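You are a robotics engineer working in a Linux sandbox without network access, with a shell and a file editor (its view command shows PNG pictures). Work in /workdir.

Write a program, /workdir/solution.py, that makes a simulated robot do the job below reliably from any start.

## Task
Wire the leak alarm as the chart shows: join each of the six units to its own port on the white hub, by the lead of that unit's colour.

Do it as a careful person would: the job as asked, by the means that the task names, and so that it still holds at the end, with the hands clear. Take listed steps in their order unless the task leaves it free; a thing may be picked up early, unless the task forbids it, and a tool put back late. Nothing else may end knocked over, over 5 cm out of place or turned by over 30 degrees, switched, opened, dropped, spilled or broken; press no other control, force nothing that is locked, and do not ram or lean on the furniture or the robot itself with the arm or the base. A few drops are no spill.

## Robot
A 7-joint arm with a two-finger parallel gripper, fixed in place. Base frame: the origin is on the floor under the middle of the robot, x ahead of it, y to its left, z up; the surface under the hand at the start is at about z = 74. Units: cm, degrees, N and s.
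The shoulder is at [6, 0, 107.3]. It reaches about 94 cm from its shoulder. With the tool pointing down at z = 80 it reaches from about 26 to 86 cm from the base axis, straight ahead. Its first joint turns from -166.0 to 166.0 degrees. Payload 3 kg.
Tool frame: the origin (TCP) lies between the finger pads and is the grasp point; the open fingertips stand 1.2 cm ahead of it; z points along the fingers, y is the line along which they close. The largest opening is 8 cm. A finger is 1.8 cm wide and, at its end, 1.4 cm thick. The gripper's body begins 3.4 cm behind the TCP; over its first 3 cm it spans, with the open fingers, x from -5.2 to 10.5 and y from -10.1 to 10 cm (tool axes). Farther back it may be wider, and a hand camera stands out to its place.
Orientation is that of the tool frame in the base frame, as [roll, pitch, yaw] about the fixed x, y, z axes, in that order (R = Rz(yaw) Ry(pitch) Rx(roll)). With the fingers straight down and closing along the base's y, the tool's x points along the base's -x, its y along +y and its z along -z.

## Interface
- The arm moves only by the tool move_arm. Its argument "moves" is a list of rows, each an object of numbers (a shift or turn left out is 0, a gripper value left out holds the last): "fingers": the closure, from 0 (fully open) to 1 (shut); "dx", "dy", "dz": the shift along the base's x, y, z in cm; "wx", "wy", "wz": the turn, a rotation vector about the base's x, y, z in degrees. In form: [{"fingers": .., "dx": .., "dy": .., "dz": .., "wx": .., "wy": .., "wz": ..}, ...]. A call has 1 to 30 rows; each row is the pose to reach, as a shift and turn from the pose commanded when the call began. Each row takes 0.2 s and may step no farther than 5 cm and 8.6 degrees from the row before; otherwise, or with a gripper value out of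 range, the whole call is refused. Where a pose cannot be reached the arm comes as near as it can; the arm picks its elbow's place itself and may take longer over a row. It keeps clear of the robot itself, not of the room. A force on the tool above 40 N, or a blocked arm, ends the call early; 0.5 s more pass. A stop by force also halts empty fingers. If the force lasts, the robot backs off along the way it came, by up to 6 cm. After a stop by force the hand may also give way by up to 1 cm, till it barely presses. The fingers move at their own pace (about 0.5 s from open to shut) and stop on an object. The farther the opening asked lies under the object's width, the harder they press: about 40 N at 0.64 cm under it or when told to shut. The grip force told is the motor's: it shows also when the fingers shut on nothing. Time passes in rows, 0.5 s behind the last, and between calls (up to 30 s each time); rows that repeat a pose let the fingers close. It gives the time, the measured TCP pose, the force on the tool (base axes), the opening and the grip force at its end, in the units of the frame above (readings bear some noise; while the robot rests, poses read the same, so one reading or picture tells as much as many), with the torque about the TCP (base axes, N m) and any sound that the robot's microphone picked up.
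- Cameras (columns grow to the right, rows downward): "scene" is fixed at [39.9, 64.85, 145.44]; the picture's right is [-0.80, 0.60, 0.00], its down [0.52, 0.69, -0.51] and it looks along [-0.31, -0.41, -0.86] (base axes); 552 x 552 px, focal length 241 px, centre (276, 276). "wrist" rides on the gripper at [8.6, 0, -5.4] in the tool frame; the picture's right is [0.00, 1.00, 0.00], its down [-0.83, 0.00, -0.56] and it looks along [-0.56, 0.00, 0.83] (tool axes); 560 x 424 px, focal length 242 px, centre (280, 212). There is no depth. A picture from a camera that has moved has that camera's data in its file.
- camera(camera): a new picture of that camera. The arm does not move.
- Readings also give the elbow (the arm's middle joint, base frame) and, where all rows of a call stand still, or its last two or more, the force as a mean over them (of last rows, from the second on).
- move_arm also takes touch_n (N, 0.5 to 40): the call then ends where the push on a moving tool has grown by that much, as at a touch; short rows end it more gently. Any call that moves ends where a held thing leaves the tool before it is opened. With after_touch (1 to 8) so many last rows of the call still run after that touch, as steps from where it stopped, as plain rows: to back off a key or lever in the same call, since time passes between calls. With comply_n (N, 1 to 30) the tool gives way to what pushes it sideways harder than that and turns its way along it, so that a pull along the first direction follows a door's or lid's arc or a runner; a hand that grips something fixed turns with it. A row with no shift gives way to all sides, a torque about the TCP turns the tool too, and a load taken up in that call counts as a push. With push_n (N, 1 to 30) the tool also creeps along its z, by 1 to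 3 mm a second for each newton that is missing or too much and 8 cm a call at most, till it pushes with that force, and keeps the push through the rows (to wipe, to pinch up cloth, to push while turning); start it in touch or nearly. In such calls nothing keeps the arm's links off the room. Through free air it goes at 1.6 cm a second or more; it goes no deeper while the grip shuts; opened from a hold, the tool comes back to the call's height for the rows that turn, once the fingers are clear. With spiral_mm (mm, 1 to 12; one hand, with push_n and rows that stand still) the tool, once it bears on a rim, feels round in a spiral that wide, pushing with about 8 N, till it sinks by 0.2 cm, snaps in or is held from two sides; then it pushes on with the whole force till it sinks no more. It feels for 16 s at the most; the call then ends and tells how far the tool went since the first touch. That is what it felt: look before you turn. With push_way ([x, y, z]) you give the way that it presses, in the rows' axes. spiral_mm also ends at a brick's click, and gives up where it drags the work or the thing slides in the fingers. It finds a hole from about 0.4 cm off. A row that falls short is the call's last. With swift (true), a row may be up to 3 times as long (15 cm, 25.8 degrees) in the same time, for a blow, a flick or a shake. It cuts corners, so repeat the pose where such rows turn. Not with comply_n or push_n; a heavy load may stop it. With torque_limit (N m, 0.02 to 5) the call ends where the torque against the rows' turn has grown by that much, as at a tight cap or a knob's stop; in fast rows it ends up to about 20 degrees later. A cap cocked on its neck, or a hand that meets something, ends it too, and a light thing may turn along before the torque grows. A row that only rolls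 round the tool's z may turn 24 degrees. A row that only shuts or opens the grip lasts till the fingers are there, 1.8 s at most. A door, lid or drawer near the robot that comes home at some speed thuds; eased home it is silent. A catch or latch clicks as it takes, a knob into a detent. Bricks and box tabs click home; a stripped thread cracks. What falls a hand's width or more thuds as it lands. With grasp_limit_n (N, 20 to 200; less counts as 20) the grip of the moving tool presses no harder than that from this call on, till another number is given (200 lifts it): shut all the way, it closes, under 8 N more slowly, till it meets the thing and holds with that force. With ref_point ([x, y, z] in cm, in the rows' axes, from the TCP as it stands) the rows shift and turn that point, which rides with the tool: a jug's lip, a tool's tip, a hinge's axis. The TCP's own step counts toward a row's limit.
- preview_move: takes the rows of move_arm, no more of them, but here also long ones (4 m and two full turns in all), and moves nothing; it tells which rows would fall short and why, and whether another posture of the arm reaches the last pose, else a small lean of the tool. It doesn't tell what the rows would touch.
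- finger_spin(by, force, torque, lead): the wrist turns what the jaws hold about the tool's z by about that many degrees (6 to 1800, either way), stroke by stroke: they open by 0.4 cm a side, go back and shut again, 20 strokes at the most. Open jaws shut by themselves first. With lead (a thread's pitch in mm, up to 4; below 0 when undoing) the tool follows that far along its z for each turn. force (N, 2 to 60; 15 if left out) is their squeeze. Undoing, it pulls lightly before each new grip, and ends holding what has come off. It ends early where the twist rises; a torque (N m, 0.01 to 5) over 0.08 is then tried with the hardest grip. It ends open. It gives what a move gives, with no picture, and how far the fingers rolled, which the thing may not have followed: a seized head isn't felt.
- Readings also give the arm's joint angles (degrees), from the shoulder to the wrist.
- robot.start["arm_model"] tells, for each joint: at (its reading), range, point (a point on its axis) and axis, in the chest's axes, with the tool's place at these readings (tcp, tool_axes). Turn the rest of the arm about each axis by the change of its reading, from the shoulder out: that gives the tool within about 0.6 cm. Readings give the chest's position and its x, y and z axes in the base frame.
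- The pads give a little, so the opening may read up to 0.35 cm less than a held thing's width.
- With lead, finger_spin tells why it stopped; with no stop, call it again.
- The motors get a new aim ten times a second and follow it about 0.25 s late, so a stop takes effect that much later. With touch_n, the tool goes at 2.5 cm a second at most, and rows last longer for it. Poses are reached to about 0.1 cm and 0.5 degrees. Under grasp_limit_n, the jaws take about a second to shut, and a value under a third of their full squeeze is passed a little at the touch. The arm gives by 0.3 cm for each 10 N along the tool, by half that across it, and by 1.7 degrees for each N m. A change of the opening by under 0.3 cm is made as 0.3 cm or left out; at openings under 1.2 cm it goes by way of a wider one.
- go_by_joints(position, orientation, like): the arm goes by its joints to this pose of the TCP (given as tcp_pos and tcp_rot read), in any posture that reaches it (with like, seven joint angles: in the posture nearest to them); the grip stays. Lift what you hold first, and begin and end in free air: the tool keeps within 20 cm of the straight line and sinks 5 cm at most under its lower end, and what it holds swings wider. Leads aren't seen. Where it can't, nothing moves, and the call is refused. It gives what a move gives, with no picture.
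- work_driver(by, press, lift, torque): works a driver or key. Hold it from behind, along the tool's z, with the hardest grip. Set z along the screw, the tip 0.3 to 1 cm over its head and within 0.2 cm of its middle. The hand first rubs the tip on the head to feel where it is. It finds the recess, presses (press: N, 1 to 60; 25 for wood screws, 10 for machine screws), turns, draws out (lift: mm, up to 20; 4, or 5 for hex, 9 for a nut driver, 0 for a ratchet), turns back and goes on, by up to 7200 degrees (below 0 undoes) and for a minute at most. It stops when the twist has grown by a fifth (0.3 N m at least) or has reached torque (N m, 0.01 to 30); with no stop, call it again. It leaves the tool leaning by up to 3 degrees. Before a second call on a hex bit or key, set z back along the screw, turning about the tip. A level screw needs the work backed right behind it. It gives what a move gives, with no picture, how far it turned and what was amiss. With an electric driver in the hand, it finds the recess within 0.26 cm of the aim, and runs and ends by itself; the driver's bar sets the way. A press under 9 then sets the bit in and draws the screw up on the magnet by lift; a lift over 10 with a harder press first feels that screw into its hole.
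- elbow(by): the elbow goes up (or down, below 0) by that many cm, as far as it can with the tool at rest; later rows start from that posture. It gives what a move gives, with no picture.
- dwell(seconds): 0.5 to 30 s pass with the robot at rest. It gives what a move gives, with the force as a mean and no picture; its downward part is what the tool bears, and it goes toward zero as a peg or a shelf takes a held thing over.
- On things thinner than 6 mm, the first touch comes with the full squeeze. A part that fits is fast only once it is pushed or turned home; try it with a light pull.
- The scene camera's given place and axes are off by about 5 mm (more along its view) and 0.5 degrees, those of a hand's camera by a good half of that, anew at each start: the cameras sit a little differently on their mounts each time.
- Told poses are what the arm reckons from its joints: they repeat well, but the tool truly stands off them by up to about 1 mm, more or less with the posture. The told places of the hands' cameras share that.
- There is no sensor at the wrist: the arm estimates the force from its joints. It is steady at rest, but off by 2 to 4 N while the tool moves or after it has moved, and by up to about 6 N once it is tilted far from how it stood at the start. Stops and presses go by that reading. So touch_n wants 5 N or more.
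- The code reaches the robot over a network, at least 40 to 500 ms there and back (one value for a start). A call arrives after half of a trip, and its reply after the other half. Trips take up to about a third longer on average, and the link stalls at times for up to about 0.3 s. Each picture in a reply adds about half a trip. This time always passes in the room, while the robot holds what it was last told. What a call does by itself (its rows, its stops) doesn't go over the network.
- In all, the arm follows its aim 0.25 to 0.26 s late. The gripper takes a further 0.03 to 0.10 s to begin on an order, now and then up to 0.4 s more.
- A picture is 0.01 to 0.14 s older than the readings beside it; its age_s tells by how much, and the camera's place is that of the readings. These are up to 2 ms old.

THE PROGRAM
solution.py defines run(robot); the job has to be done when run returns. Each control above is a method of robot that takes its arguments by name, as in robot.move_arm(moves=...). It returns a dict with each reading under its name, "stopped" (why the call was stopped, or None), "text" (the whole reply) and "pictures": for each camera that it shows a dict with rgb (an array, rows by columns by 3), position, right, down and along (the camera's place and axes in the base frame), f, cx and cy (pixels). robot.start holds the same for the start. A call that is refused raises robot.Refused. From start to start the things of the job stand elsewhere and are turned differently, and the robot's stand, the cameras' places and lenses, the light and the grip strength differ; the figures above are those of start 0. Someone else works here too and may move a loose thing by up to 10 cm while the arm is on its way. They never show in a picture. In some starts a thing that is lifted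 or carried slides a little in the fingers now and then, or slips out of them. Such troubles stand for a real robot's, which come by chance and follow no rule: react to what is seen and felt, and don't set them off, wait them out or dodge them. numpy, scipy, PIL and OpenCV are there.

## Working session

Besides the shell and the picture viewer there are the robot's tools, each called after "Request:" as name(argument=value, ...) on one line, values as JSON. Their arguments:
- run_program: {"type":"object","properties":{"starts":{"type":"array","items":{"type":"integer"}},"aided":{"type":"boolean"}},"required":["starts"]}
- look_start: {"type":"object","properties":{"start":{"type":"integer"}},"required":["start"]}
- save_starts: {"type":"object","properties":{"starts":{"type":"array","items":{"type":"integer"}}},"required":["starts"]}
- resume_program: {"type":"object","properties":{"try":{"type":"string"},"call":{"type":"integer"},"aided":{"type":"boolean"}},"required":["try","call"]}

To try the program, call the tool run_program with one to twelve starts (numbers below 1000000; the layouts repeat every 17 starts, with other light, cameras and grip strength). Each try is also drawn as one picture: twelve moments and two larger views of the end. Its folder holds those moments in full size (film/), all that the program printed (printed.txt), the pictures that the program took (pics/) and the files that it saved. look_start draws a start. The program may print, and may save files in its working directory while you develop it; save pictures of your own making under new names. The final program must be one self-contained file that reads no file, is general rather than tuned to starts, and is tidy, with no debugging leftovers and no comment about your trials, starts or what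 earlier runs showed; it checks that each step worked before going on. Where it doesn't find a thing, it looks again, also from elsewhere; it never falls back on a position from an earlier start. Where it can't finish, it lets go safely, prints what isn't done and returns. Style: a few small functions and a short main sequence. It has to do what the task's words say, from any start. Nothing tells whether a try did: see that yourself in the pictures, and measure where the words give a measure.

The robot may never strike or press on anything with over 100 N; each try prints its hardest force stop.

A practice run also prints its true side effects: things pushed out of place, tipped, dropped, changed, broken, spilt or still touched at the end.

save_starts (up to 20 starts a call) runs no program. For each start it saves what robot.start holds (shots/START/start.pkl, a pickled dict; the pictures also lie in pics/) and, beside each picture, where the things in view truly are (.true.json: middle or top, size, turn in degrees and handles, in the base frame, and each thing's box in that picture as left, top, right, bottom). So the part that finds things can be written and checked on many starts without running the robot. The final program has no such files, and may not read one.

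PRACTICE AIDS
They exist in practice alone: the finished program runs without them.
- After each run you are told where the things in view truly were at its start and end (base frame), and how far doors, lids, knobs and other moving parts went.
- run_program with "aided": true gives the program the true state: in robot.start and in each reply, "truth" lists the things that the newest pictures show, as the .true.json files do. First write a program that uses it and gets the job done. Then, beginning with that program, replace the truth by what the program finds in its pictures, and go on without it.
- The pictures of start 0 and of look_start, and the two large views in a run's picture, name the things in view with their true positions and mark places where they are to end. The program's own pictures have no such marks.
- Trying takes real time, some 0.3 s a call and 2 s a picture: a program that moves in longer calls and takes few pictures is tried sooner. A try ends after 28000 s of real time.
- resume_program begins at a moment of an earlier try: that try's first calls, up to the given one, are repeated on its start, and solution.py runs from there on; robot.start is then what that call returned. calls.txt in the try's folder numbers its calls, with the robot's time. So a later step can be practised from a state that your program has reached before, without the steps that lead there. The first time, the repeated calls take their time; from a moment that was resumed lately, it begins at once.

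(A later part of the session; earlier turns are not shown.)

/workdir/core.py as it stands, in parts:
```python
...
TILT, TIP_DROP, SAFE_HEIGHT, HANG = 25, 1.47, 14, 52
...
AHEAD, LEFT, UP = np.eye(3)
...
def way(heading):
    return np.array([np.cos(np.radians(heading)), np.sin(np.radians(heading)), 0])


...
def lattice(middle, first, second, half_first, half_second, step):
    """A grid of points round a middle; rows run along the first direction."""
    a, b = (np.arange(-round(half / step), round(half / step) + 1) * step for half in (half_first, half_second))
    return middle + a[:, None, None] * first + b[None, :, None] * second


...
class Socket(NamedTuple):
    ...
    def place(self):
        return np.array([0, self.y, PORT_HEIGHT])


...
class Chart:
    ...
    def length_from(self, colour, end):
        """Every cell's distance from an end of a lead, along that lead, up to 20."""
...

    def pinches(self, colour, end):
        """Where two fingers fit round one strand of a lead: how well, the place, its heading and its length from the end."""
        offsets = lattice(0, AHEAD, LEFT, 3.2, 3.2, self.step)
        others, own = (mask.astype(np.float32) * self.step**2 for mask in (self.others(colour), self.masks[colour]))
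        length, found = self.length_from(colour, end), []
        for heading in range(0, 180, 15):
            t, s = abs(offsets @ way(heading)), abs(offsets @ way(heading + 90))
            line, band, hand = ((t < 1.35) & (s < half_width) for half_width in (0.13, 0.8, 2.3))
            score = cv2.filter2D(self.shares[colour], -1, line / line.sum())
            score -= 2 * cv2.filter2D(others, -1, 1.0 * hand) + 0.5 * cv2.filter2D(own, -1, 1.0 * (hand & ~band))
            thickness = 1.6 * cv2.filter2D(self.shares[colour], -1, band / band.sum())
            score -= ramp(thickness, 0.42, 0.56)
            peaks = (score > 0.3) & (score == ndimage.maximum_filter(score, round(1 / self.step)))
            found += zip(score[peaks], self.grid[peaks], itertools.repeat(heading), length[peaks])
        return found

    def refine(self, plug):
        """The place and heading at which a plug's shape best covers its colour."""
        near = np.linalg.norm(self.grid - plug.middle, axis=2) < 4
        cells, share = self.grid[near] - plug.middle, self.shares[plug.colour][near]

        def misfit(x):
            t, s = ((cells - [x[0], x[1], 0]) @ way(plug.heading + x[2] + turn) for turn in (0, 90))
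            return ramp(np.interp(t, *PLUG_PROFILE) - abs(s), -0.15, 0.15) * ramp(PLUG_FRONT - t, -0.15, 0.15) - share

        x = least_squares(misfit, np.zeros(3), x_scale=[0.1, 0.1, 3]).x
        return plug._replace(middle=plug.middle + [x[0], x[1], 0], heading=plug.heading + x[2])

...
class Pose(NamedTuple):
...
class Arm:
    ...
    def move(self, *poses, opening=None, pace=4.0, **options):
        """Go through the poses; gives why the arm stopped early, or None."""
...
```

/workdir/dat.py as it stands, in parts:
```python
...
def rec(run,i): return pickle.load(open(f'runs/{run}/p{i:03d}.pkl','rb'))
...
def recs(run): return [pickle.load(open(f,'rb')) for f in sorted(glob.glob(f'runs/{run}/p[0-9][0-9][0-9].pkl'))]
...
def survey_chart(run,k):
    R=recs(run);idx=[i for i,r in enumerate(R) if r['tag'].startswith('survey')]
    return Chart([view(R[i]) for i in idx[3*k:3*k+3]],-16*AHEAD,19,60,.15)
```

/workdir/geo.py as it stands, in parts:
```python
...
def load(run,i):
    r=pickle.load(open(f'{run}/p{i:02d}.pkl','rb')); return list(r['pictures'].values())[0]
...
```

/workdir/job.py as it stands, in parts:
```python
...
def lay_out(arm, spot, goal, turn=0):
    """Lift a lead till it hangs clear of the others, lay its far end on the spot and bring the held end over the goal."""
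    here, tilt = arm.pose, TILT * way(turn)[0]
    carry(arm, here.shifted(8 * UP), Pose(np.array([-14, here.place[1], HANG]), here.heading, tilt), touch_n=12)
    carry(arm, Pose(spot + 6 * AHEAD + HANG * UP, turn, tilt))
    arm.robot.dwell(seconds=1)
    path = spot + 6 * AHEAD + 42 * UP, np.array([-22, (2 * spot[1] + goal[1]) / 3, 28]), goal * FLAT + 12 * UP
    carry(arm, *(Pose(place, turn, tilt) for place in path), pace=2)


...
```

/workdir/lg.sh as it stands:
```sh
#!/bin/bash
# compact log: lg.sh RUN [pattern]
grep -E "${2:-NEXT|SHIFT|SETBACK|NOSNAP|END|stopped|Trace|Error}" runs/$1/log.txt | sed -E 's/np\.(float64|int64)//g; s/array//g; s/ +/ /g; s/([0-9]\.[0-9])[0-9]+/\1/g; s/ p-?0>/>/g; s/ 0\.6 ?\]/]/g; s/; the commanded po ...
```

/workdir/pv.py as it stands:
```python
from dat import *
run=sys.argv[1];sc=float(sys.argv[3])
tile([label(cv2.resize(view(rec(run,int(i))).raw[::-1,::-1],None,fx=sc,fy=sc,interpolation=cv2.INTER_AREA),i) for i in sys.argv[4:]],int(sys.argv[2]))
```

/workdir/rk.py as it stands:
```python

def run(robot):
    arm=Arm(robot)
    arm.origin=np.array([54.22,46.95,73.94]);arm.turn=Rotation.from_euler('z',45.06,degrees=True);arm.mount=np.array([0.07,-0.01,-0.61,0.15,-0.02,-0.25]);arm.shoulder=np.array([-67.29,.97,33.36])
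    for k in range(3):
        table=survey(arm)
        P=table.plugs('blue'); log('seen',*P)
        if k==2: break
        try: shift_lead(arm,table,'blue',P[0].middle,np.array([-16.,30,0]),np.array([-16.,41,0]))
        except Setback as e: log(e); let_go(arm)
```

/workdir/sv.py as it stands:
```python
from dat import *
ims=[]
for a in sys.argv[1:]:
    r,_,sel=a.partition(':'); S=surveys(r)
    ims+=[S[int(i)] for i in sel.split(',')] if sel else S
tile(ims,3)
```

Request:
resume_program(try="010_start0", call=252, aided=true)

```text
start 0: the program ran to its end; ended at 754 s after 40 calls; force stops 0; side effects: none; picture: runs/015_start0/film.png
truly, at the start (base frame, cm): blue lead middle [33.4, 37.2, 74.5]; blue plug middle [38.7, 49.3, 74.6], turned -37.0 degrees; blue plug middle [42.4, 47.0, 74.6], turned -39.0 degrees; green lead middle [17.6, 42.3, 74.2]; green plug middle [26.3, 52.2, 74.6], turned -47.0 degrees; green plug middle [29.0, 48.9, 74.6], turned -45.0 degrees; yellow lead middle [60.7, 6.9, 74.2]; yellow plug middle [62.9, 20.0, 74.6], turned -19.0 degrees; yellow plug middle [67.1, 18.5, 74.6], turned -19.0 degrees; red lead middle [37.6, 36.5, 74.3]; red plug middle [48.3, 44.1, 74.6], turned -60.0 degrees; red plug middle [49.8, 40.1, 74.6], turned -61.0 degrees; purple lead middle [23.9, 50.3, 74.2]; purple plug middle [30.8, 60.8, 74.6], turned -49.0 degrees; purple plug middle [34.5, 58.3, 74.6], turned -42.0 degrees; black lead middle [44.9, 23.7, 74.2]
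truly, at the end (base frame, cm): blue lead middle [5.4, 60.6, 75.0]; blue plug middle [12.5, 63.9, 74.8], turned -22.0 degrees; blue plug middle [11.6, 59.7, 74.6], turned -47.0 degrees; green lead middle [35.1, 49.2, 76.0]; green plug middle [48.3, 51.1, 78.8], turned -45.0 degrees; green plug middle [37.3, 62.0, 78.8], turned -45.0 degrees; yellow lead middle [38.4, 45.0, 75.8]; yellow plug middle [50.2, 49.1, 78.8], turned -45.0 degrees; yellow plug middle [42.6, 56.7, 78.8], turned -45.0 degrees; red lead middle [52.0, 27.6, 77.2]; red plug middle [42.7, 39.3, 74.6], turned 12.0 degrees; red plug middle [63.6, 35.3, 78.8], turned -45.0 degrees; purple lead middle [55.6, 28.6, 76.4]; purple plug middle [69.0, 30.1, 78.8], turned -45.0 degrees; purple plug middle [58.0, 41.0, 78.8], turned -45.0 degrees; black lead middle [44.1, 38.9, 75.7]
```

```bash
cd /workdir && cat runs/015_start0/log.txt | cut -c1-330 | grep -v -E '^(ft_|gripper|finger|chest|elbow|clock)' | head -30;  python sv.py 015_start0
```

```text
[c6 p3 645s] seen <blue [-9.85 43.2   0.6 ] h-30 L0.96> <blue [-12.85  45.3    0.6 ] h130 L0.90>
[c8 p4 652s] SHIFT blue [-9.85 43.2   0.6 ] [-8.28 42.6   1.27] -15 180 1 [-16.  30.   0.] [-16.  41.   0.]
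[c12 p4 660s] take -0.00 0.18 39.80
[c13 p4 678s] SHORT [-14.    42.56  52.   -15.16 -25.  ] [ 0.86 -0.13 -7.76 -0.19  4.4 ] clock: 678.5
tcp_pos: [14.9, 67.62, 118.18]
tcp_rot: [-179.7, -20.6, -150.4]
joint angles: [67.8, 50.5, 31.1, 27.4, -6.4, 117.1, 58.9]
out of reach, approached as far as the arm can: row 16 (row 16: the arm is stretched; short by 2.0 cm and 1.0 degrees)
joints allow a turn about the tool's z of: [60.0, -270.0]
[c13 p4 678s] the lead was lost or caught on its way
[c23 p7 700s] seen <blue [-17.2  41.7   0.6] h40 L1.12> <blue [-21.55  40.35   0.6 ] h20 L1.05>
[c25 p8 707s] SHIFT blue [-17.2  41.7   0.6] [-15.78  42.37   1.27] 15 180 1 [-16.  30.   0.] [-16.  41.   0.]
[c29 p8 715s] take 0.01 1.12 39.90
[c30 p8 732s] SHORT [-14.    42.45  52.    15.04 -25.  ] [ -0.51  -0.09 -10.12  -0.23   5.8 ] clock: 732.4
tcp_pos: [13.99, 66.6, 115.82]
tcp_rot: [179.9, -19.2, -120.1]
joint angles: [74.6, 53.6, 24.0, 22.2, -10.7, 123.1, 27.7]
out of reach, approached as far as the arm can: row 15 (row 15: the arm is stretched; short by 1.6 cm and 1.0 degrees)
joints allow a turn about the tool's z of: [90.0, -240.0]
[c30 p8 732s] the lead was lost or caught on its way
[c40 p11 753s] seen <blue [-21.1   39.15   0.6 ] h0 L1.14> <blue [-17.5  41.4   0.6] h40 L1.09>
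```

View /workdir/v/a.png

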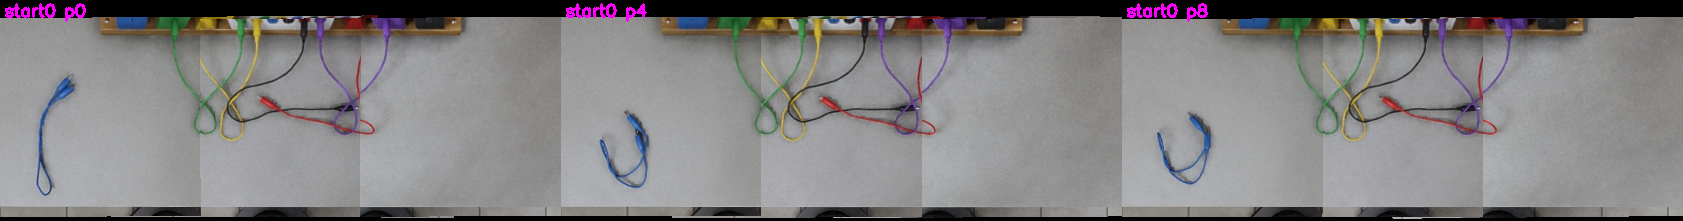

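```bash
cd /workdir && python - <<'EOF'
c=open('core.py').read()
old=c[c.index('    def pinches(self'):c.index('    def refine(self')]
new='''    def pinches(self, colour, end):
        """Where two fingers fit round one strand of a lead: how well, the place, its heading and its length from the end."""
        offsets = lattice(0, AHEAD, LEFT, 3.2, 3.2, self.step)
        thick = cv2.GaussianBlur(self.shares[colour], (0, 0), 0.35 / self.step) > 0.52
        others, own = (mask.astype(np.float32) * self.step**2 for mask in (self.others(colour) | thick, self.masks[colour]))
        length, found = self.length_from(colour, end), []
        for heading in range(0, 180, 15):
            t, s = abs(offsets @ way(heading)), abs(offsets @ way(heading + 90))
            line, hand = (t < 1.3) & (s < 0.13), (t < 1.3) & (s < 2.3)
            score = cv2.filter2D(self.shares[colour], -1, line / line.sum())
            score -= 2 * cv2.filter2D(others, -1, 1.0 * hand) + 0.5 * cv2.filter2D(own, -1, 1.0 * hand * (s > 0.8))
            peaks = (score > 0.3) & (score == ndimage.maximum_filter(score, round(1 / self.step)))
            found += zip(score[peaks], self.grid[peaks], itertools.repeat(heading), length[peaks])
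        return found

'''
c=c.replace(old,new); open('core.py','w').write(c)
j=open('job.py').read()
j=j.replace("Pose(np.array([-14, here.place[1], HANG]), here.heading, tilt), touch_n=12)","Pose(np.array([-14, np.clip(here.place[1], -42, 42), HANG]), turn, tilt), touch_n=12)")
open('job.py','w').write(j)
EOF
cat > t1.py <<'EOF'
from dat import *
for run,k,col,end in (('013_start0',0,'blue',(-9.85,43.2)),('013_start0',1,'blue',(-13.9,41.4)),('015_start0',1,'blue',(-17.2,41.7)),('010_start0',0,'red',(-14,-4.3))):
    c=survey_chart(run,k)
    P=sorted(c.pinches(col,np.r_[end,.5]),key=lambda p:.04*p[3]-p[0])
    print(run,k,[(round(float(p[0]),2),p[1][:2].round(1).tolist(),p[2],int(p[3])) for p in P[:3]])
EOF
python t1.py; cat core.py job.py rk.py dev.py > solution.py
```

```text
013_start0 0 [(0.88, [-24.0, 48.2], 0, 15), (0.7, [-19.2, 48.0], 0, 11), (0.6, [-19.0, 48.0], 165, 11)]
013_start0 1 [(0.61, [-19.8, 49.2], 165, 11), (0.64, [-24.7, 49.4], 0, 15), (0.44, [-19.9, 49.2], 0, 11)]
015_start0 1 [(0.59, [-27.4, 42.2], 120, 10), (0.64, [-30.2, 41.2], 90, 13), (0.63, [-30.2, 41.7], 75, 13)]
010_start0 0 [(0.64, [-11.5, -0.9], 165, 20), (0.61, [-13.2, -0.4], 165, 20), (0.57, [-10.0, 3.0], 165, 20)]
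```

Request:
resume_program(try="010_start0", call=252, aided=true)

```text
start 0: the program ran to its end; ended at 773 s after 46 calls; force stops 0; side effects: none; picture: runs/016_start0/film.png
truly, at the start (base frame, cm): blue lead middle [33.4, 37.2, 74.5]; blue plug middle [38.7, 49.3, 74.6], turned -37.0 degrees; blue plug middle [42.4, 47.0, 74.6], turned -39.0 degrees; green lead middle [17.6, 42.3, 74.2]; green plug middle [26.3, 52.2, 74.6], turned -47.0 degrees; green plug middle [29.0, 48.9, 74.6], turned -45.0 degrees; yellow lead middle [60.7, 6.9, 74.2]; yellow plug middle [62.9, 20.0, 74.6], turned -19.0 degrees; yellow plug middle [67.1, 18.5, 74.6], turned -19.0 degrees; red lead middle [37.6, 36.5, 74.3]; red plug middle [48.3, 44.1, 74.6], turned -60.0 degrees; red plug middle [49.8, 40.1, 74.6], turned -61.0 degrees; purple lead middle [23.9, 50.3, 74.2]; purple plug middle [30.8, 60.8, 74.6], turned -49.0 degrees; purple plug middle [34.5, 58.3, 74.6], turned -42.0 degrees; black lead middle [44.9, 23.7, 74.2]
truly, at the end (base frame, cm): blue lead middle [15.5, 53.1, 75.3]; blue plug middle [16.1, 64.5, 74.6], turned 73.0 degrees; blue plug middle [18.6, 53.8, 75.0], turned 131.0 degrees; green lead middle [35.2, 49.1, 75.9]; green plug middle [48.3, 51.1, 78.8], turned -45.0 degrees; green plug middle [37.3, 62.0, 78.8], turned -45.0 degrees; yellow lead middle [38.4, 45.0, 75.8]; yellow plug middle [50.2, 49.1, 78.8], turned -45.0 degrees; yellow plug middle [42.6, 56.7, 78.8], turned -45.0 degrees; red lead middle [52.0, 27.6, 77.2]; red plug middle [42.7, 39.3, 74.6], turned 12.0 degrees; red plug middle [63.6, 35.3, 78.8], turned -45.0 degrees; purple lead middle [55.6, 28.6, 76.4]; purple plug middle [69.0,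 30.1, 78.8], turned -45.0 degrees; purple plug middle [58.0, 41.0, 78.8], turned -45.0 degrees; black lead middle [44.1, 38.9, 75.7]
```

```bash
cd /workdir && cat runs/016_start0/log.txt | cut -c1-200 | head -30;  python sv.py 016_start0:1,2; sed -i 's/^tile(ims,3)/tile(ims,min(3,len(ims)))/' sv.py; python sv.py 016_start0:1,2
```

```text
[c6 p3 645s] seen <blue [-9.85 43.2   0.6 ] h-30 L0.96> <blue [-12.85  45.3    0.6 ] h130 L0.90>
[c8 p4 652s] SHIFT blue [-9.85 43.2   0.6 ] [-19.63  48.07   1.27] 0 0 15 [-16.  30.   0.] [-16.  41.   0.]
[c12 p4 661s] take -0.00 0.26 40.10
[c23 p5 706s]   . travel heard: thud
[c26 p7 709s] seen <blue [-2.05 25.8   0.6 ] h10 L1.08> <blue [-2.5 21.9  0.6] h-90 L1.07>
[c28 p8 715s] SHIFT blue [-2.05 25.8   0.6 ] [-19.27  31.45   1.27] -15 0 12 [-16.  30.   0.] [-16.  41.   0.]
[c32 p8 724s] take 0.05 0.18 40.00
[c46 p11 773s] seen <blue [-14.5  39.3   0.6] h-60 L1.10> <blue [-20.5   29.85   0.6 ] h20 L1.08>
```

View /workdir/v/a.png

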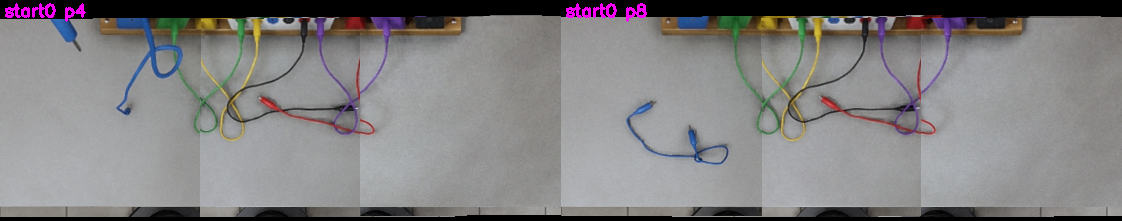

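```bash
cd /workdir && python pv.py 016_start0 3 0.7 3 4 5
```

```text
(no output)
```

View /workdir/v/a.png

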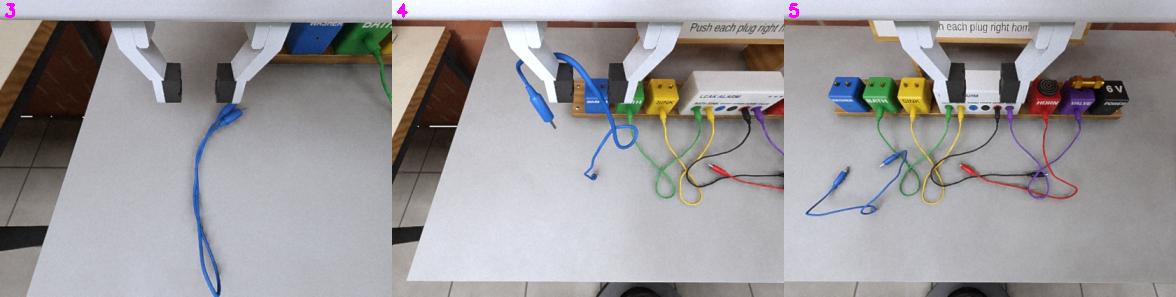

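```bash
cd /workdir
cat core.py job.py dev.py > solution.py; python -c "import solution"
```

```text
(no output)
```

Request:
run_program(starts=[0,2,13,3,5,7], aided=true)

```text
start 0: the program ran to its end; ended at 1591 s after 607 calls; force stops 0; side effects: none; picture: runs/017_start0/film.png
truly, at the start (base frame, cm): blue lead middle [33.4, 37.2, 74.5]; blue plug middle [38.7, 49.3, 74.6], turned -37.0 degrees; blue plug middle [42.4, 47.0, 74.6], turned -39.0 degrees; green lead middle [17.6, 42.3, 74.2]; green plug middle [26.3, 52.2, 74.6], turned -47.0 degrees; green plug middle [29.0, 48.9, 74.6], turned -45.0 degrees; yellow lead middle [60.7, 6.9, 74.2]; yellow plug middle [62.9, 20.0, 74.6], turned -19.0 degrees; yellow plug middle [67.1, 18.5, 74.6], turned -19.0 degrees; red lead middle [37.6, 36.5, 74.3]; red plug middle [48.3, 44.1, 74.6], turned -60.0 degrees; red plug middle [49.8, 40.1, 74.6], turned -61.0 degrees; purple lead middle [23.9, 50.3, 74.2]; purple plug middle [30.8, 60.8, 74.6], turned -49.0 degrees; purple plug middle [34.5, 58.3, 74.6], turned -42.0 degrees; black lead middle [44.9, 23.7, 74.2]
truly, at the end (base frame, cm): blue lead middle [23.3, 56.5, 75.2]; blue plug middle [32.0, 67.3, 78.8], turned -45.0 degrees; blue plug middle [16.0, 63.1, 74.6], turned 86.0 degrees; green lead middle [33.3, 49.4, 76.0]; green plug middle [37.3, 62.0, 78.8], turned -45.0 degrees; green plug middle [48.3, 51.1, 78.8], turned -45.0 degrees; yellow lead middle [36.4, 45.9, 75.8]; yellow plug middle [42.6, 56.7, 78.8], turned -45.0 degrees; yellow plug middle [50.3, 49.1, 78.8], turned -43.0 degrees; red lead middle [51.7, 30.8, 75.7]; red plug middle [63.7, 35.4, 78.8], turned 136.0 degrees; red plug middle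 [55.9, 43.1, 78.8], turned 132.0 degrees; purple lead middle [55.4, 26.7, 76.1]; purple plug middle [58.0, 41.0, 78.8], turned -45.0 degrees; purple plug middle [69.0, 30.0, 78.8], turned -44.0 degrees; black lead middle [58.7, 29.2, 76.8]

start 2: the program ran to its end; ended at 1255 s after 504 calls; force stops 0; side effects: none; picture: runs/017_start2/film.png
truly, at the start (base frame, cm): blue lead middle [23.3, 38.5, 74.4]; blue plug middle [33.8, 46.4, 74.7], turned -63.0 degrees; blue plug middle [36.0, 42.4, 74.6], turned -61.0 degrees; green lead middle [10.4, 55.3, 74.2]; green plug middle [20.0, 64.4, 74.6], turned -56.0 degrees; green plug middle [22.5, 60.8, 74.6], turned -56.0 degrees; yellow lead middle [56.8, 7.1, 74.2]; yellow plug middle [56.2, 20.3, 74.6], turned -7.0 degrees; yellow plug middle [60.5, 19.8, 74.6], turned -7.0 degrees; red lead middle [40.5, 26.3, 74.2]; red plug middle [47.3, 36.1, 74.6], turned -26.0 degrees; red plug middle [51.2, 34.2, 74.6], turned -26.0 degrees; purple lead middle [26.8, 39.3, 74.3]; purple plug middle [26.7, 52.3, 74.6], turned -11.0 degrees; purple plug middle [31.1, 51.7, 74.6], turned -9.0 degrees; black lead middle [38.2, 18.6, 74.2]
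truly, at the end (base frame, cm): blue lead middle [27.7, 50.3, 75.7]; blue plug middle [24.9, 67.3, 78.8], turned -45.0 degrees; blue plug middle [45.2, 47.1, 78.8], turned -44.0 degrees; green lead middle [26.7, 48.5, 75.8]; green plug middle [30.2, 62.0, 78.8], turned -45.0 degrees; green plug middle [41.1, 51.1, 78.8], turned -47.0 degrees; yellow lead middle [31.5, 44.7, 76.1]; yellow plug middle [43.2, 49.1, 78.9], turned -44.0 degrees; yellow plug middle [35.5, 56.7, 78.8], turned -45.0 degrees; red lead middle [43.0, 32.0, 76.0]; red plug middle [48.9, 43.0, 78.8], turned -46.0 degrees; purple lead middle [47.0, 29.0, 76.4]; purple plug middle [50.9, 41.0, 78.8], turned -45.0 degrees; black lead middle [50.4, 28.0, 75.9]; black plug middle [47.0, 44.9, 78.8], turned 138.0 degrees

start 13: the program ran to its end; ended at 1490 s after 511 calls; force stops 0; side effects: none; picture: runs/017_start13/film.png
truly, at the start (base frame, cm): blue lead middle [29.7, 52.2, 75.3]; blue plug middle [31.6, 65.7, 74.6], turned 164.0 degrees; blue plug middle [36.2, 62.3, 74.6], turned -7.0 degrees; green lead middle [2.3, 54.1, 74.1]; green plug middle [10.4, 64.6, 74.6], turned -47.0 degrees; green plug middle [13.4, 61.3, 74.6], turned -46.0 degrees; yellow lead middle [37.5, 21.7, 74.2]; yellow plug middle [48.7, 28.7, 74.6], turned -67.0 degrees; yellow plug middle [50.4, 24.6, 74.6], turned -67.0 degrees; red lead middle [28.1, 52.1, 74.8]; red plug middle [40.5, 56.0, 74.6], turned 110.0 degrees; red plug middle [40.1, 48.4, 74.6], turned 76.0 degrees; purple lead middle [10.5, 47.1, 74.1]; purple plug middle [18.5, 57.3, 74.6], turned -47.0 degrees; purple plug middle [21.5, 54.1, 74.6], turned -47.0 degrees; black lead middle [49.4, 25.2, 74.4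]
truly, at the end (base frame, cm): blue lead middle [31.0, 51.4, 74.6]; blue plug middle [32.8, 65.2, 74.6], turned -12.0 degrees; blue plug middle [36.2, 62.4, 74.6], turned -3.0 degrees; green lead middle [10.9, 73.9, 76.2]; green plug middle [4.8, 78.0, 74.6], turned 151.0 degrees; green plug middle [4.3, 72.4, 74.6], turned -154.0 degrees; yellow lead middle [37.5, 21.7, 74.2]; yellow plug middle [48.8, 28.7, 74.6], turned -66.0 degrees; yellow plug middle [50.4, 24.7, 74.6], turned -67.0 degrees; red lead middle [28.1, 52.0, 74.7]; red plug middle [40.4, 56.1, 74.6], turned 108.0 degrees; red plug middle [40.2, 48.3, 74.6], turned 75.0 degrees; purple lead middle [10.6, 47.0, 74.1]; purple plug middle [18.7, 57.2, 74.6], turned -43.0 degrees; purple plug middle [21.5, 54.1, 74.6], turned -49.0 degrees; black lead middle [49.4, 25.4, 74.4]

start 3: the program ran to its end; ended at 931 s after 381 calls; force stops 0; side effects: none; picture: runs/017_start3/film.png
truly, at the start (base frame, cm): blue lead middle [34.8, 40.1, 74.6]; blue plug middle [47.4, 43.5, 74.6], turned -85.0 degrees; blue plug middle [47.8, 39.2, 74.6], turned -85.0 degrees; green lead middle [23.8, 43.4, 74.2]; green plug middle [26.3, 56.4, 74.6], turned -21.0 degrees; green plug middle [30.4, 54.8, 74.6], turned -21.0 degrees; yellow lead middle [68.3, 6.5, 74.2]; yellow plug middle [76.1, 17.2, 74.6], turned -45.0 degrees; yellow plug middle [79.2, 14.1, 74.6], turned -45.0 degrees; red lead middle [47.0, 26.2, 74.2]; red plug middle [55.8, 35.9, 74.6], turned -52.0 degrees; red plug middle [58.5, 32.4, 74.6], turned -52.0 degrees; purple lead middle [31.5, 31.2, 74.2]; purple plug middle [32.6, 44.2, 74.6], turned -14.0 degrees; purple plug middle [36.9, 43.1, 74.6], turned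 -14.0 degrees; black lead middle [56.5, 14.1, 74.2]
truly, at the end (base frame, cm): blue lead middle [39.1, 46.4, 76.0]; blue plug middle [55.7, 43.6, 78.8], turned 134.0 degrees; blue plug middle [35.5, 63.8, 78.8], turned -45.0 degrees; green lead middle [37.1, 45.4, 75.6]; green plug middle [40.8, 58.5, 78.8], turned -45.0 degrees; green plug middle [51.8, 47.6, 78.8], turned -47.0 degrees; yellow lead middle [40.9, 40.6, 76.2]; yellow plug middle [46.1, 53.2, 78.8], turned -45.0 degrees; yellow plug middle [53.7, 45.5, 78.8], turned -45.0 degrees; red lead middle [55.2, 26.6, 75.7]; red plug middle [59.6, 39.4, 78.8], turned -42.0 degrees; purple lead middle [58.9, 23.3, 75.9]; purple plug middle [61.5, 37.5, 78.8], turned -45.0 degrees; black lead middle [61.9, 25.7, 76.9]; black plug middle [57.6, 41.4, 78.8], turned -45.0 degrees

start 5: the program ran to its end; ended at 1886 s after 703 calls; force stops 0; side effects: none; picture: runs/017_start5/film.png
truly, at the start (base frame, cm): blue lead middle [40.9, 27.8, 74.2]; blue plug middle [50.7, 36.6, 74.6], turned -57.0 degrees; blue plug middle [53.1, 32.9, 74.6], turned -57.0 degrees; green lead middle [28.4, 35.1, 74.2]; green plug middle [28.0, 48.3, 74.6], turned -9.0 degrees; green plug middle [32.4, 47.8, 74.6], turned -8.0 degrees; yellow lead middle [64.1, -8.1, 74.2]; yellow plug middle [64.9, 5.2, 74.6], turned -13.0 degrees; yellow plug middle [69.2, 4.2, 74.6], turned -13.0 degrees; red lead middle [48.4, 14.3, 74.2]; red plug middle [53.3, 26.4, 74.6], turned -32.0 degrees; red plug middle [57.0, 24.1, 74.6], turned -32.0 degrees; purple lead middle [28.1, 26.3, 74.3]; purple plug middle [32.0, 38.1, 74.6], turned -27.0 degrees; purple plug middle [36.2, 37.2, 74.6], turned -29.0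 degrees; black lead middle [59.1, 10.4, 74.2]
truly, at the end (base frame, cm): blue lead middle [11.2, 42.5, 74.3]; blue plug middle [13.2, 56.5, 74.6], turned -27.0 degrees; blue plug middle [21.2, 51.4, 74.8], turned -30.0 degrees; green lead middle [31.2, 32.2, 74.7]; green plug middle [44.2, 27.9, 74.9], turned -124.0 degrees; green plug middle [33.1, 43.8, 74.9], turned 43.0 degrees; yellow lead middle [64.1, -8.1, 74.2]; yellow plug middle [64.9, 5.2, 74.6], turned -13.0 degrees; yellow plug middle [69.2, 4.2, 74.6], turned -13.0 degrees; red lead middle [55.9, 20.1, 75.8]; red plug middle [67.2, 24.8, 78.8], turned -45.0 degrees; red plug middle [59.5, 32.4, 78.8], turned -48.0 degrees; purple lead middle [59.1, 16.0, 76.1]; purple plug middle [61.5, 30.4, 78.8], turned -45.0 degrees; purple plug middle [72.5, 19.4, 78.8], turned -45.0 degrees; black lead middle [67.3, -10.5, 74.5]

start 7: the program ran to its end; ended at 976 s after 415 calls; force stops 0; side effects: none; picture: runs/017_start7/film.png
truly, at the start (base frame, cm): blue lead middle [45.4, 12.9, 74.2]; blue plug middle [58.7, 11.9, 74.6], turned -104.0 degrees; blue plug middle [57.6, 7.6, 74.6], turned -104.0 degrees; green lead middle [38.8, 32.8, 74.3]; green plug middle [52.1, 32.1, 74.6], turned -102.0 degrees; green plug middle [50.9, 27.4, 74.6], turned -106.0 degrees; yellow lead middle [40.2, -28.3, 74.2]; red lead middle [49.2, 0.1, 74.2]; red plug middle [62.2, 0.4, 74.6], turned -98.0 degrees; red plug middle [61.5, -4.0, 74.6], turned -98.0 degrees; purple lead middle [48.2, 27.7, 74.2]; purple plug middle [60.8, 24.5, 74.6], turned -114.0 degrees; purple plug middle [59.0, 20.4, 74.6], turned -114.0 degrees; black lead middle [44.1, -12.1, 74.2]; black plug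 middle [56.3, -16.8, 74.6], turned -121.0 degrees; black plug middle [54.0, -20.6, 74.6], turned -121.0 degrees
truly, at the end (base frame, cm): blue lead middle [55.8, 15.6, 76.7]; blue plug middle [65.2, 1.4, 78.8], turned -90.0 degrees; blue plug middle [65.2, 30.0, 78.8], turned -90.0 degrees; green lead middle [54.4, 15.0, 75.9]; green plug middle [65.2, 7.0, 78.8], turned -90.0 degrees; green plug middle [65.2, 22.5, 78.8], turned -90.0 degrees; yellow lead middle [52.9, 9.5, 75.6]; yellow plug middle [65.2, 15.0, 78.8], turned -90.0 degrees; yellow plug middle [65.2, 4.2, 78.8], turned -91.0 degrees; red lead middle [52.9, -10.0, 75.8]; red plug middle [65.0, -4.1, 78.8], turned -95.0 degrees; purple lead middle [54.7, -11.3, 77.9]; purple plug middle [65.0, -7.0, 78.8], turned 90.0 degrees; black lead middle [55.0, -15.9, 75.8]; black plug middle [65.0, -1.5, 78.8], turned -87.0 degrees
```

```bash
cd /workdir; for s in 13 5; do echo == $s; ./lg.sh 017_start$s 'table|hub |NEXT|SHIFT|SETBACK|NOSNAP|END|SHORT|Trace|Error' 130 | head -32; done
```

```text
== 13
[c4 p1 9s] table [-21.3 -8.4 1.4] [44.2 57.5 74. ] [0.3, 0.0, -0.8]
[c19 p8 25s] hub 14 0.0 [-0.5 0.5 -0.0 0.1 -0.2 0.2 0.1 -0.1 -0.1]
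[c25 p11 35s] NEXT green PARK <[-18.8 23.8] h0 L1.1> [-16.1 36.6 ] [-17.2 47.1]
[c34 p13 71s] SHORT [-11.2 47.1 52. 0. 25. ] [-0.9 -7.0 -0.0 -0.0 0.2 ] clock: 71.2
[c34 p13 71s] SETBACK the lead was lost or caught on its way None [-12.1 40.0 51.9]
[c44 p16 92s] NEXT green PARK <[-12.1 40.3] h40 L1.1> [-16.1 36.6 ] [-17.2 47.1]
[c53 p18 130s] SHORT [-11.2 47.1 52. 0. 25. ] [-2.3 -5.9 0.0 0.0 0.1 ] clock: 130.4
[c53 p18 130s] SETBACK the lead was lost or caught on its way None [-13.5 41.1 52.0]
[c63 p21 151s] NEXT green PARK <[-20.2 39.7] h20 L1.1> [-16.1 36.6 ] [-17.2 47.1]
[c72 p23 190s] SHORT [-11.2 47.1 52. 0. 25. ] [-2.2 -6.1 -0.0 0.0 0. ] clock: 189.7
[c72 p23 190s] SETBACK the lead was lost or caught on its way None [-13.4 41. 51.9]
[c82 p26 210s] NEXT green PARK <[-20.6 40.9] h0 L1.1> [-16.1 36.6 ] [-17.2 47.1]
[c91 p28 249s] SHORT [-11.2 47.1 52. 0. 25. ] [-2.6 -5.6 -0.0 -0. 0.2 ] clock: 248.6
[c91 p28 249s] SETBACK the lead was lost or caught on its way None [-13.8 41.4 51.9]
[c101 p31 269s] NEXT green PARK <[-20.2 42.6] h0 L1.1> [-16.1 36.6 ] [-17.2 47.1]
[c110 p33 308s] SHORT [-11.2 47.1 52. 0. 25. ] [-3.0 -5.2 -0.0 0.1 0.3 ] clock: 307.8
[c110 p33 308s] SETBACK the lead was lost or caught on its way None [-14.2 41.8 51.9]
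[c120 p36 328s] NEXT green PARK <[-13.4 41.8] h-30 L1.1> [-16.1 36.6 ] [-17.2 47.1]
[c129 p38 367s] SHORT [-11.2 47.1 52. 0. 25. ] [-2.9 -5.2 -0.1 0.3 -0.1 ] clock: 366.6
[c129 p38 367s] SETBACK the lead was lost or caught on its way None [-14.1 41.8 51.8]
[c139 p41 387s] NEXT green PARK <[-13.4 42.] h-20 L1.1> [-16.1 36.6 ] [-17.2 47.1]
[c148 p43 424s] SHORT [-11.2 47.1 52. 0. 25. ] [-2.9 -5.0 -0.6 -0.1 -0.1 ] clock: 424.2
[c148 p43 424s] SETBACK the lead was lost or caught on its way None [-14.1 42.0 51.3]
[c158 p46 444s] NEXT green PARK <[-13.7 42.1] h-20 L1.1> [-16.1 36.6 ] [-17.2 47.1]
[c167 p48 483s] SHORT [-11.2 47.1 52. 0. 25. ] [-2.8 -5.2 -0.0 -0.1 0.2 ] clock: 482.6
[c167 p48 483s] SETBACK the lead was lost or caught on its way None [-14.0 41.8 51.9]
[c177 p51 503s] NEXT green PARK <[-13.4 42.] h-10 L1.1> [-16.1 36.6 ] [-17.2 47.1]
[c186 p53 541s] SHORT [-11.2 47.1 52. 0. 25. ] [-2.9 -5.2 -0.1 0.3 0. ] clock: 540.7
[c186 p53 541s] SETBACK the lead was lost or caught on its way None [-14.1 41.8 51.8]
[c196 p56 561s] NEXT green PARK <[-13.4 41.8] h-10 L1.1> [-16.1 36.6 ] [-17.2 47.1]
[c205 p58 598s] SHORT [-11.2 47.1 52. 0. 25. ] [-2.9 -5.1 -0.4 -0.1 -0.1 ] clock: 598.4
[c205 p58 598s] SETBACK the lead was lost or caught on its way None [-14.1 41.9 51.5]
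== 5
[c6 p2 11s] table [-8.1 12.0 1.4] [57.3 36.2 74. ] [2.6, -2.9, 1.7]
[c21 p9 28s] hub 14 0.0 [ 0.2 0.0 0.0 0.3 0.1 0.3 0.0 0.0 -0.0]
[c27 p12 38s] NEXT blue PARK <[-5.6 0.7] h-10 L1.1> [-16.1 36.6 ] [-16.1 47.1 ]
[c48 p17 104s] NEXT black PARK <[ -5.3 -13.8] h20 L1.1> [-16.1 -41.1 ] [-16.1 -51.6 ]
[c57 p19 143s] SHORT [-10.1 -51.6 52. -0. 25. ] [-0.5 5.3 -0.0 -0.1 0.1 ] clock: 142.8
[c57 p19 143s] SETBACK the lead was lost or caught on its way None [-10.7 -46.2 51.9]
[c67 p22 164s] NEXT red unit <[-9.8 -4.0] h10 L1.1> [-12. -14.9] [-16.1 -4.3]
[c90 p28 228s] NEXT red port <[-16.9 -3.7] h100 L1.1> [-12. -4.2] [-16.1 -4.3]
[c110 p34 271s] NEXT purple unit <[-14.6 15.7] h20 L1.1> [-12. -22.5] [-16.1 -2.2]
[c128 p37 328s] SHORT [ -2.6 -22.6 8.3 -0.1 24. ] [ 1.0 0.1 0.0 -0.0 1.1 ] clock: 327.9
[c134 p40 337s] NEXT purple port <[-16.4 -1.6] h50 L1.1> [-12. -7.] [-16.1 -2.2]
[c154 p46 376s] NEXT green unit <[-9.8 25.8] h40 L1.1> [-12. 22.5] [-16.1 7.2 ]
[c168 p49 425s] SHORT [-1.9 22.5 5.8 -0. 25. ] [-1.8 -0.1 -0.0 -0.1 0.2 ] clock: 425.1
[c173 p50 440s] NOSNAP <[-17.1 8.8 0.5] h-92 L0.0> <[-2.6 22.2 4.7] h1 L1.0>
[c174 p50 442s] SETBACK the plug did not snap in None [-5.0 22.4 5.7]
[c184 p53 460s] NEXT green unit <[-11.9 21.7] h20 L1.1> [-12. 22.5] [-16.1 7.2 ]
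[c198 p56 510s] SHORT [-1.9 22.5 5.7 0. 25. ] [-1.3 -0.1 -0.0 0.0 0.4 ] clock: 510.4
[c203 p57 523s] NOSNAP <[-17.4 6.7 0.5] h-92 L0.0> <[-2.0 22.3 4.9] h-2 L-6.0>
[c204 p57 524s] SHORT [-5.2 22.5 5.7 0. 25. ] [ 2.3 -0.0 -0.0 -1.1 0.2] clock: 524.4
[c204 p57 524s] SETBACK the plug did not snap in None [-2.8 22.4 5.7 ]
[c214 p60 542s] NEXT green unit <[-11.9 21.9] h30 L1.1> [-12. 22.5] [-16.1 7.2 ]
[c228 p63 592s] SHORT [-1.9 22.5 5.8 0. 25. ] [-1.4 -0.0 -0.1 -0.1 0.1 ] clock: 592.4
[c233 p64 606s] NOSNAP <[-17.4 6.6 0.5] h-93 L0.0> <[-2.2 22.4 5.4] h-6 L-16.0>
[c234 p64 608s] SHORT [-5.2 22.5 5.8 0. 25. ] [ 1.0 -0.0 -0.0 -0.0 0.4 ] clock: 608.3
[c234 p64 608s] SETBACK the plug did not snap in None [-4.2 22.5 5.7]
[c244 p67 626s] NEXT green unit <[-11.9 21.6] h30 L1.1> [-12. 22.5] [-16.1 7.2 ]
[c258 p70 676s] SHORT [-1.9 22.5 5.7 0. 25. ] [-1.4 -0.1 -0.0 0.0 0.2 ] clock: 676.2
[c263 p71 688s] NOSNAP <[-17.4 6.9 0.5] h-93 L0.0> <[-2.2 22.4 5.4] h-12 L-18.0>
[c264 p71 689s] SHORT [-5.2 22.5 5.7 0. 25. ] [ 2.2 -0.0 0.3 -1.3 -0.2] clock: 689.1
[c264 p71 689s] SETBACK the plug did not snap in None [-3.0 22.5 6.1]
[c274 p74 707s] NEXT green unit <[-11.9 21.3] h30 L1.1> [-12. 22.5] [-16.1 7.2 ]
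[c288 p77 757s] SHORT [-1.9 22.5 5.7 0. 25. ] [-2. -0.0 -0.0 0.2 0.2 ] clock: 756.8
```

```bash
cd /workdir && grep -A14 -E '^\[c(128|168|204) .*SHORT' runs/017_start5/log.txt | grep -v -E '^(ft_torque|gripper|finger|chest|clock|tcp_)' | cut -c1-230 | head -50; python - <<'EOF'
from dat import *
for s in (0,2,13,3,5,7):
    r=rec(f'017_start{s}',12); print(s,r['shoulder'],r['origin'])
EOF
```

```text
[c128 p37 328s] SHORT [ -2.69 -22.62   8.31  -0.13  24.  ] [ 1.06  0.13  0.04 -0.01  1.1 ] clock: 327.9
ft_force: [0.7, 0.3, -1.0]
joint angles: [-28.6, 53.1, 43.7, 105.6, -52.2, 19.0, -1.0]
elbow: [34.1, -8.78, 121.52]
joints allow a turn about the tool's z of: [190.0, -220.0]
[c134 p40 337s] NEXT purple port <purple [-16.45  -1.65   0.6 ] h50 L1.15> [-12.  -7.] [-16.15  -2.25]
[c136 p41 343s] top <purple [-16.38  -1.57   0.6 ] h47 L1.19> 0.00 True
[c138 p42 347s] hover 1.00 <purple [-16.26  -1.83   0.58] h47 L0.00>
--
[c168 p49 425s] SHORT [-1.92 22.54  5.81 -0.   25.  ] [-1.88 -0.14 -0.05 -0.12  0.2 ] clock: 425.1
ft_force: [1.8, 0.1, -0.7]
joint angles: [-110.9, -33.8, 163.6, 129.0, -28.6, -7.2, 41.4]
elbow: [16.78, 21.7, 129.2]
out of reach, approached as far as the arm can: row 6 (row 6: joint 3 at its end (1 is at the shoulder); short by 0.3 cm and 0.0 degrees)
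joints allow a turn about the tool's z of: [80.0, -280.0]
[c168 p49 425s] touch [-1.58 -0.14 -0.05]
[c169 p49 426s] push 18 [-3.46 22.31  5.78] [ 0.35 -0.35 -1.4 ] 1.08 False
--
[c204 p57 524s] SHORT [-5.21 22.54  5.79  0.   25.  ] [ 2.34 -0.08 -0.09 -1.1   0.21] clock: 524.4
ft_force: [-21.3, -21.2, 4.2]
joint angles: [-110.8, -34.8, 163.3, 126.6, -30.9, -5.4, 44.5]
elbow: [16.91, 22.11, 128.71]
out of reach, approached as far as the arm can: row 1 (row 1: joint 3 at its end (1 is at the shoulder); short by 0.4 cm and 1.0 degrees)
joints allow a turn about the tool's z of: [90.0, -270.0]
[c204 p57 524s] SETBACK the plug did not snap in None [-2.87 22.46  5.7 ]
[c214 p60 542s] NEXT green unit <green [-11.95  21.9    0.6 ] h30 L1.15> [-12.    22.54] [-16.15   7.2 ]
0 [-67.27   1.    33.28] [54.25 46.89 74.02]
2 [-62.17  -4.28  33.25] [46.94 46.99 74.05]
13 [-67.21 -14.19  33.29] [43.49 57.56 74.01]
3 [-67.16   5.74  33.29] [57.62 43.35 74.01]
5 [-62.16  10.77  33.28] [57.47 36.47 74.02]
7 [-60.65   0.04  32.96] [66.65 -0.08 74.34]
```

```bash
cd /workdir && python - <<'EOF'
from dat import *
r=rec('017_start5',3);print(list(r['state'].keys()))
key=[k for k in r['state'] if 'joint' in k][0]
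for s in (5,0,2,3,7):
    R=recs(f'017_start{s}')
    S=[(i,r) for i,r in enumerate(R) if r['tag'].startswith('survey')][1::3]
    print(s,' '.join('%d:%d/%d/%d'%(i,*r['state'][key][:3]) for i,r in S[:16]))
R=recs('017_start5')
for i in list(range(0,10))+list(range(26,49)): print(i,R[i]['tag'][:12],np.round(R[i]['state'][key]).astype(int).tolist(),end=' | ')
EOF
python - <<'EOF'
import pickle,glob
s=pickle.load(open(sorted(glob.glob('/workdir/shots/0/start.pkl'))[0],'rb'))
print();print([(j['range']) for j in s['arm_model']['joints']] if 'joints' in s['arm_model'] else s['arm_model'])
EOF
```

```text
['stopped', 'text', 'clock', 'tcp_pos', 'tcp_rot', 'ft_force', 'ft_torque', 'gripper_width', 'finger_force', 'joint angles', 'elbow', "joints allow a turn about the tool's z of", 'chest position', 'chest axes']
5 10:-41/-12/71 15:-62/25/101 20:-63/22/102 26:0/-4/32 32:23/-4/8 38:-44/-15/73 44:-55/-35/79 51:-89/7/123 58:-88/7/123 65:-91/7/125 72:-84/8/119 79:-85/8/120 86:-90/7/124 93:-89/7/124 100:-87/7/121 107:-88/7/122
0 9:8/3/36 14:-77/-5/120 19:-56/-34/89 24:-78/-4/121 29:18/2/26 36:-56/-22/93 42:-72/-6/114 48:-56/-22/94 54:22/2/21 60:25/2/18 67:77/3/-33 74:77/3/-33 80:77/3/-33 86:74/3/-30 92:143/-31/-90 98:145/-45/-85
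2 9:-12/-11/60 14:-29/-22/74 19:20/-6/29 25:42/-5/7 31:56/-5/-5 37:135/-34/-77 43:148/26/-104 48:141/-51/-77 53:70/-5/-20 58:34/-5/15 65:33/-5/15 71:85/-6/-34 77:47/-5/2 82:53/-5/-3 88:69/-5/-18 94:87/-6/-36
3 9:-8/4/48 14:-74/-8/111 19:-19/5/60 25:-15/5/55 31:0/4/39 36:-3/4/43 41:-1/3/40 47:-34/11/76 53:-18/5/58 59:-40/28/88 65:-40/38/91 71:-37/55/97 77:27/3/11 83:-37/14/80 89:-38/53/96 95:-39/18/83
7 9:-62/-17/58 14:-39/-10/37 19:-29/-9/28 25:-90/-54/74 31:-86/-45/73 37:-33/-10/31 43:0/-8/0 49:22/-9/-21 55:92/49/-105 61:121/15/-124 68:120/15/-123 72:63/-17/-59 76:6/-8/-6 81:4/-8/-4 87:25/-9/-24 93:9/-8/-9
0 find_hub/fin [0, -37, 7, 160, 6, 42, -5] | 1 feel_table/f [14, -2, 19, 131, 0, 56, -12] | 2 find_board/r [4, 8, 29, 135, -6, 38, -8] | 3 find_board/r [32, 14, 8, 139, -50, 14, 72] | 4 find_board/r [41, 21, 9, 133, -67, 5, 69] | 5 find_board/r [11, 27, 12, 133, -66, -5, 42] | 6 find_board/r [-37, 43, 47, 119, -45, 16, -6] | 7 find_board/r [-45, 44, 63, 128, -46, 27, -27] | 8 find_board/r [-18, 33, 55, 119, -38, 47, 15] | 9 survey/__ini [-38, 31, 53, 92, -31, 82, -24] | 26 survey/__ini [0, -5, 32, 126, 0, 70, -13] | 27 survey/__ini [18, 2, 51, 120, 3, 70, 22] | 28 look_down/wo [-1, 21, 32, 123, -18, 50, -3] | 29 pick/work [-33, 40, 51, 131, -17, 40, -115] | 30 insert/work [15, 34, 17, 129, 15, -7, -33] | 31 survey/__ini [9, 21, -5, 94, -6, 75, -39] | 32 survey/__ini [24, -4, 9, 126, -2, 70, -12] | 33 survey/__ini [40, 1, 28, 120, 4, 70, 21] | 34 look_down/wo [34, 20, 16, 122, -6, 49, 9] | 35 pick/work [23, 27, 28, 153, 15, -22, -31] | 36 insert/work [-30, 54, 42, 109, -55, 16, 0] | 37 survey/__ini [-41, 33, 57, 91, -34, 83, -22] | 38 survey/__ini [-44, -15, 74, 126, 11, 71, -22] | 39 survey/__ini [-29, -27, 89, 118, 30, 77, 2] | 40 look_down/wo [-87, -38, 117, 121, 37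, 57, -39] | 41 pick/work [-108, -28, 137, 139, 84, 40, -134] | 42 insert/work [-108, -44, 139, 118, 93, 26, -86] | 43 survey/__ini [-122, -42, 110, 92, 30, 80, -62] | 44 survey/__ini [-56, -35, 79, 124, 30, 78, -37] | 45 survey/__ini [-30, -30, 88, 118, 33, 79, -1] | 46 look_down/wo [-70, -48, 120, 104, 46, 69, -14] | 47 pick/work [-72, -36, 138, 130, 102, 26, -102] | 48 insert/work [-110, -33, 165, 131, -18, -8, 32] | 
{'at': [65.2, -21.99, 21.08, 131.91, 8.3, 68.97, 81.87], 'range': [[-164.0, 164.0], [-99.0, 99.0], [-164.0, 164.0], [6.0, 174.0], [-164.0, 164.0], [-33.0, 179.0], [-209.0, 119.0]], 'point': [[6.0, 0.0, 0.0], [6.0, 0.0, 0.0], [1.04, -10.74, 29.3], [1.34, -3.02, 32.18], [5.64, 35.53, 26.01], [5.64, 35.53, 26.01], [6.89, 44.24, 15.3]], 'axis': [[0.0, 0.0, 1.0], [-0.9078, 0.4195, 0.0], [-0.1571, -0.34, 0.9272], [-0.9869, 0.0887, -0.1347], [0.132, 0.9238, -0.3593], [-0.9899, 0.1415, 0.0], [0.0, -0.0004, -1.0]], 'slides': [False, False, False, False, False, False, False], 'tcp': [6.89, 44.23, 5.3], 'tool_axes': [[-1.0, 0.0, 0.0], [0.0, 1.0, -0.0004], [0.0, -0.0004, -1.0]]}
```

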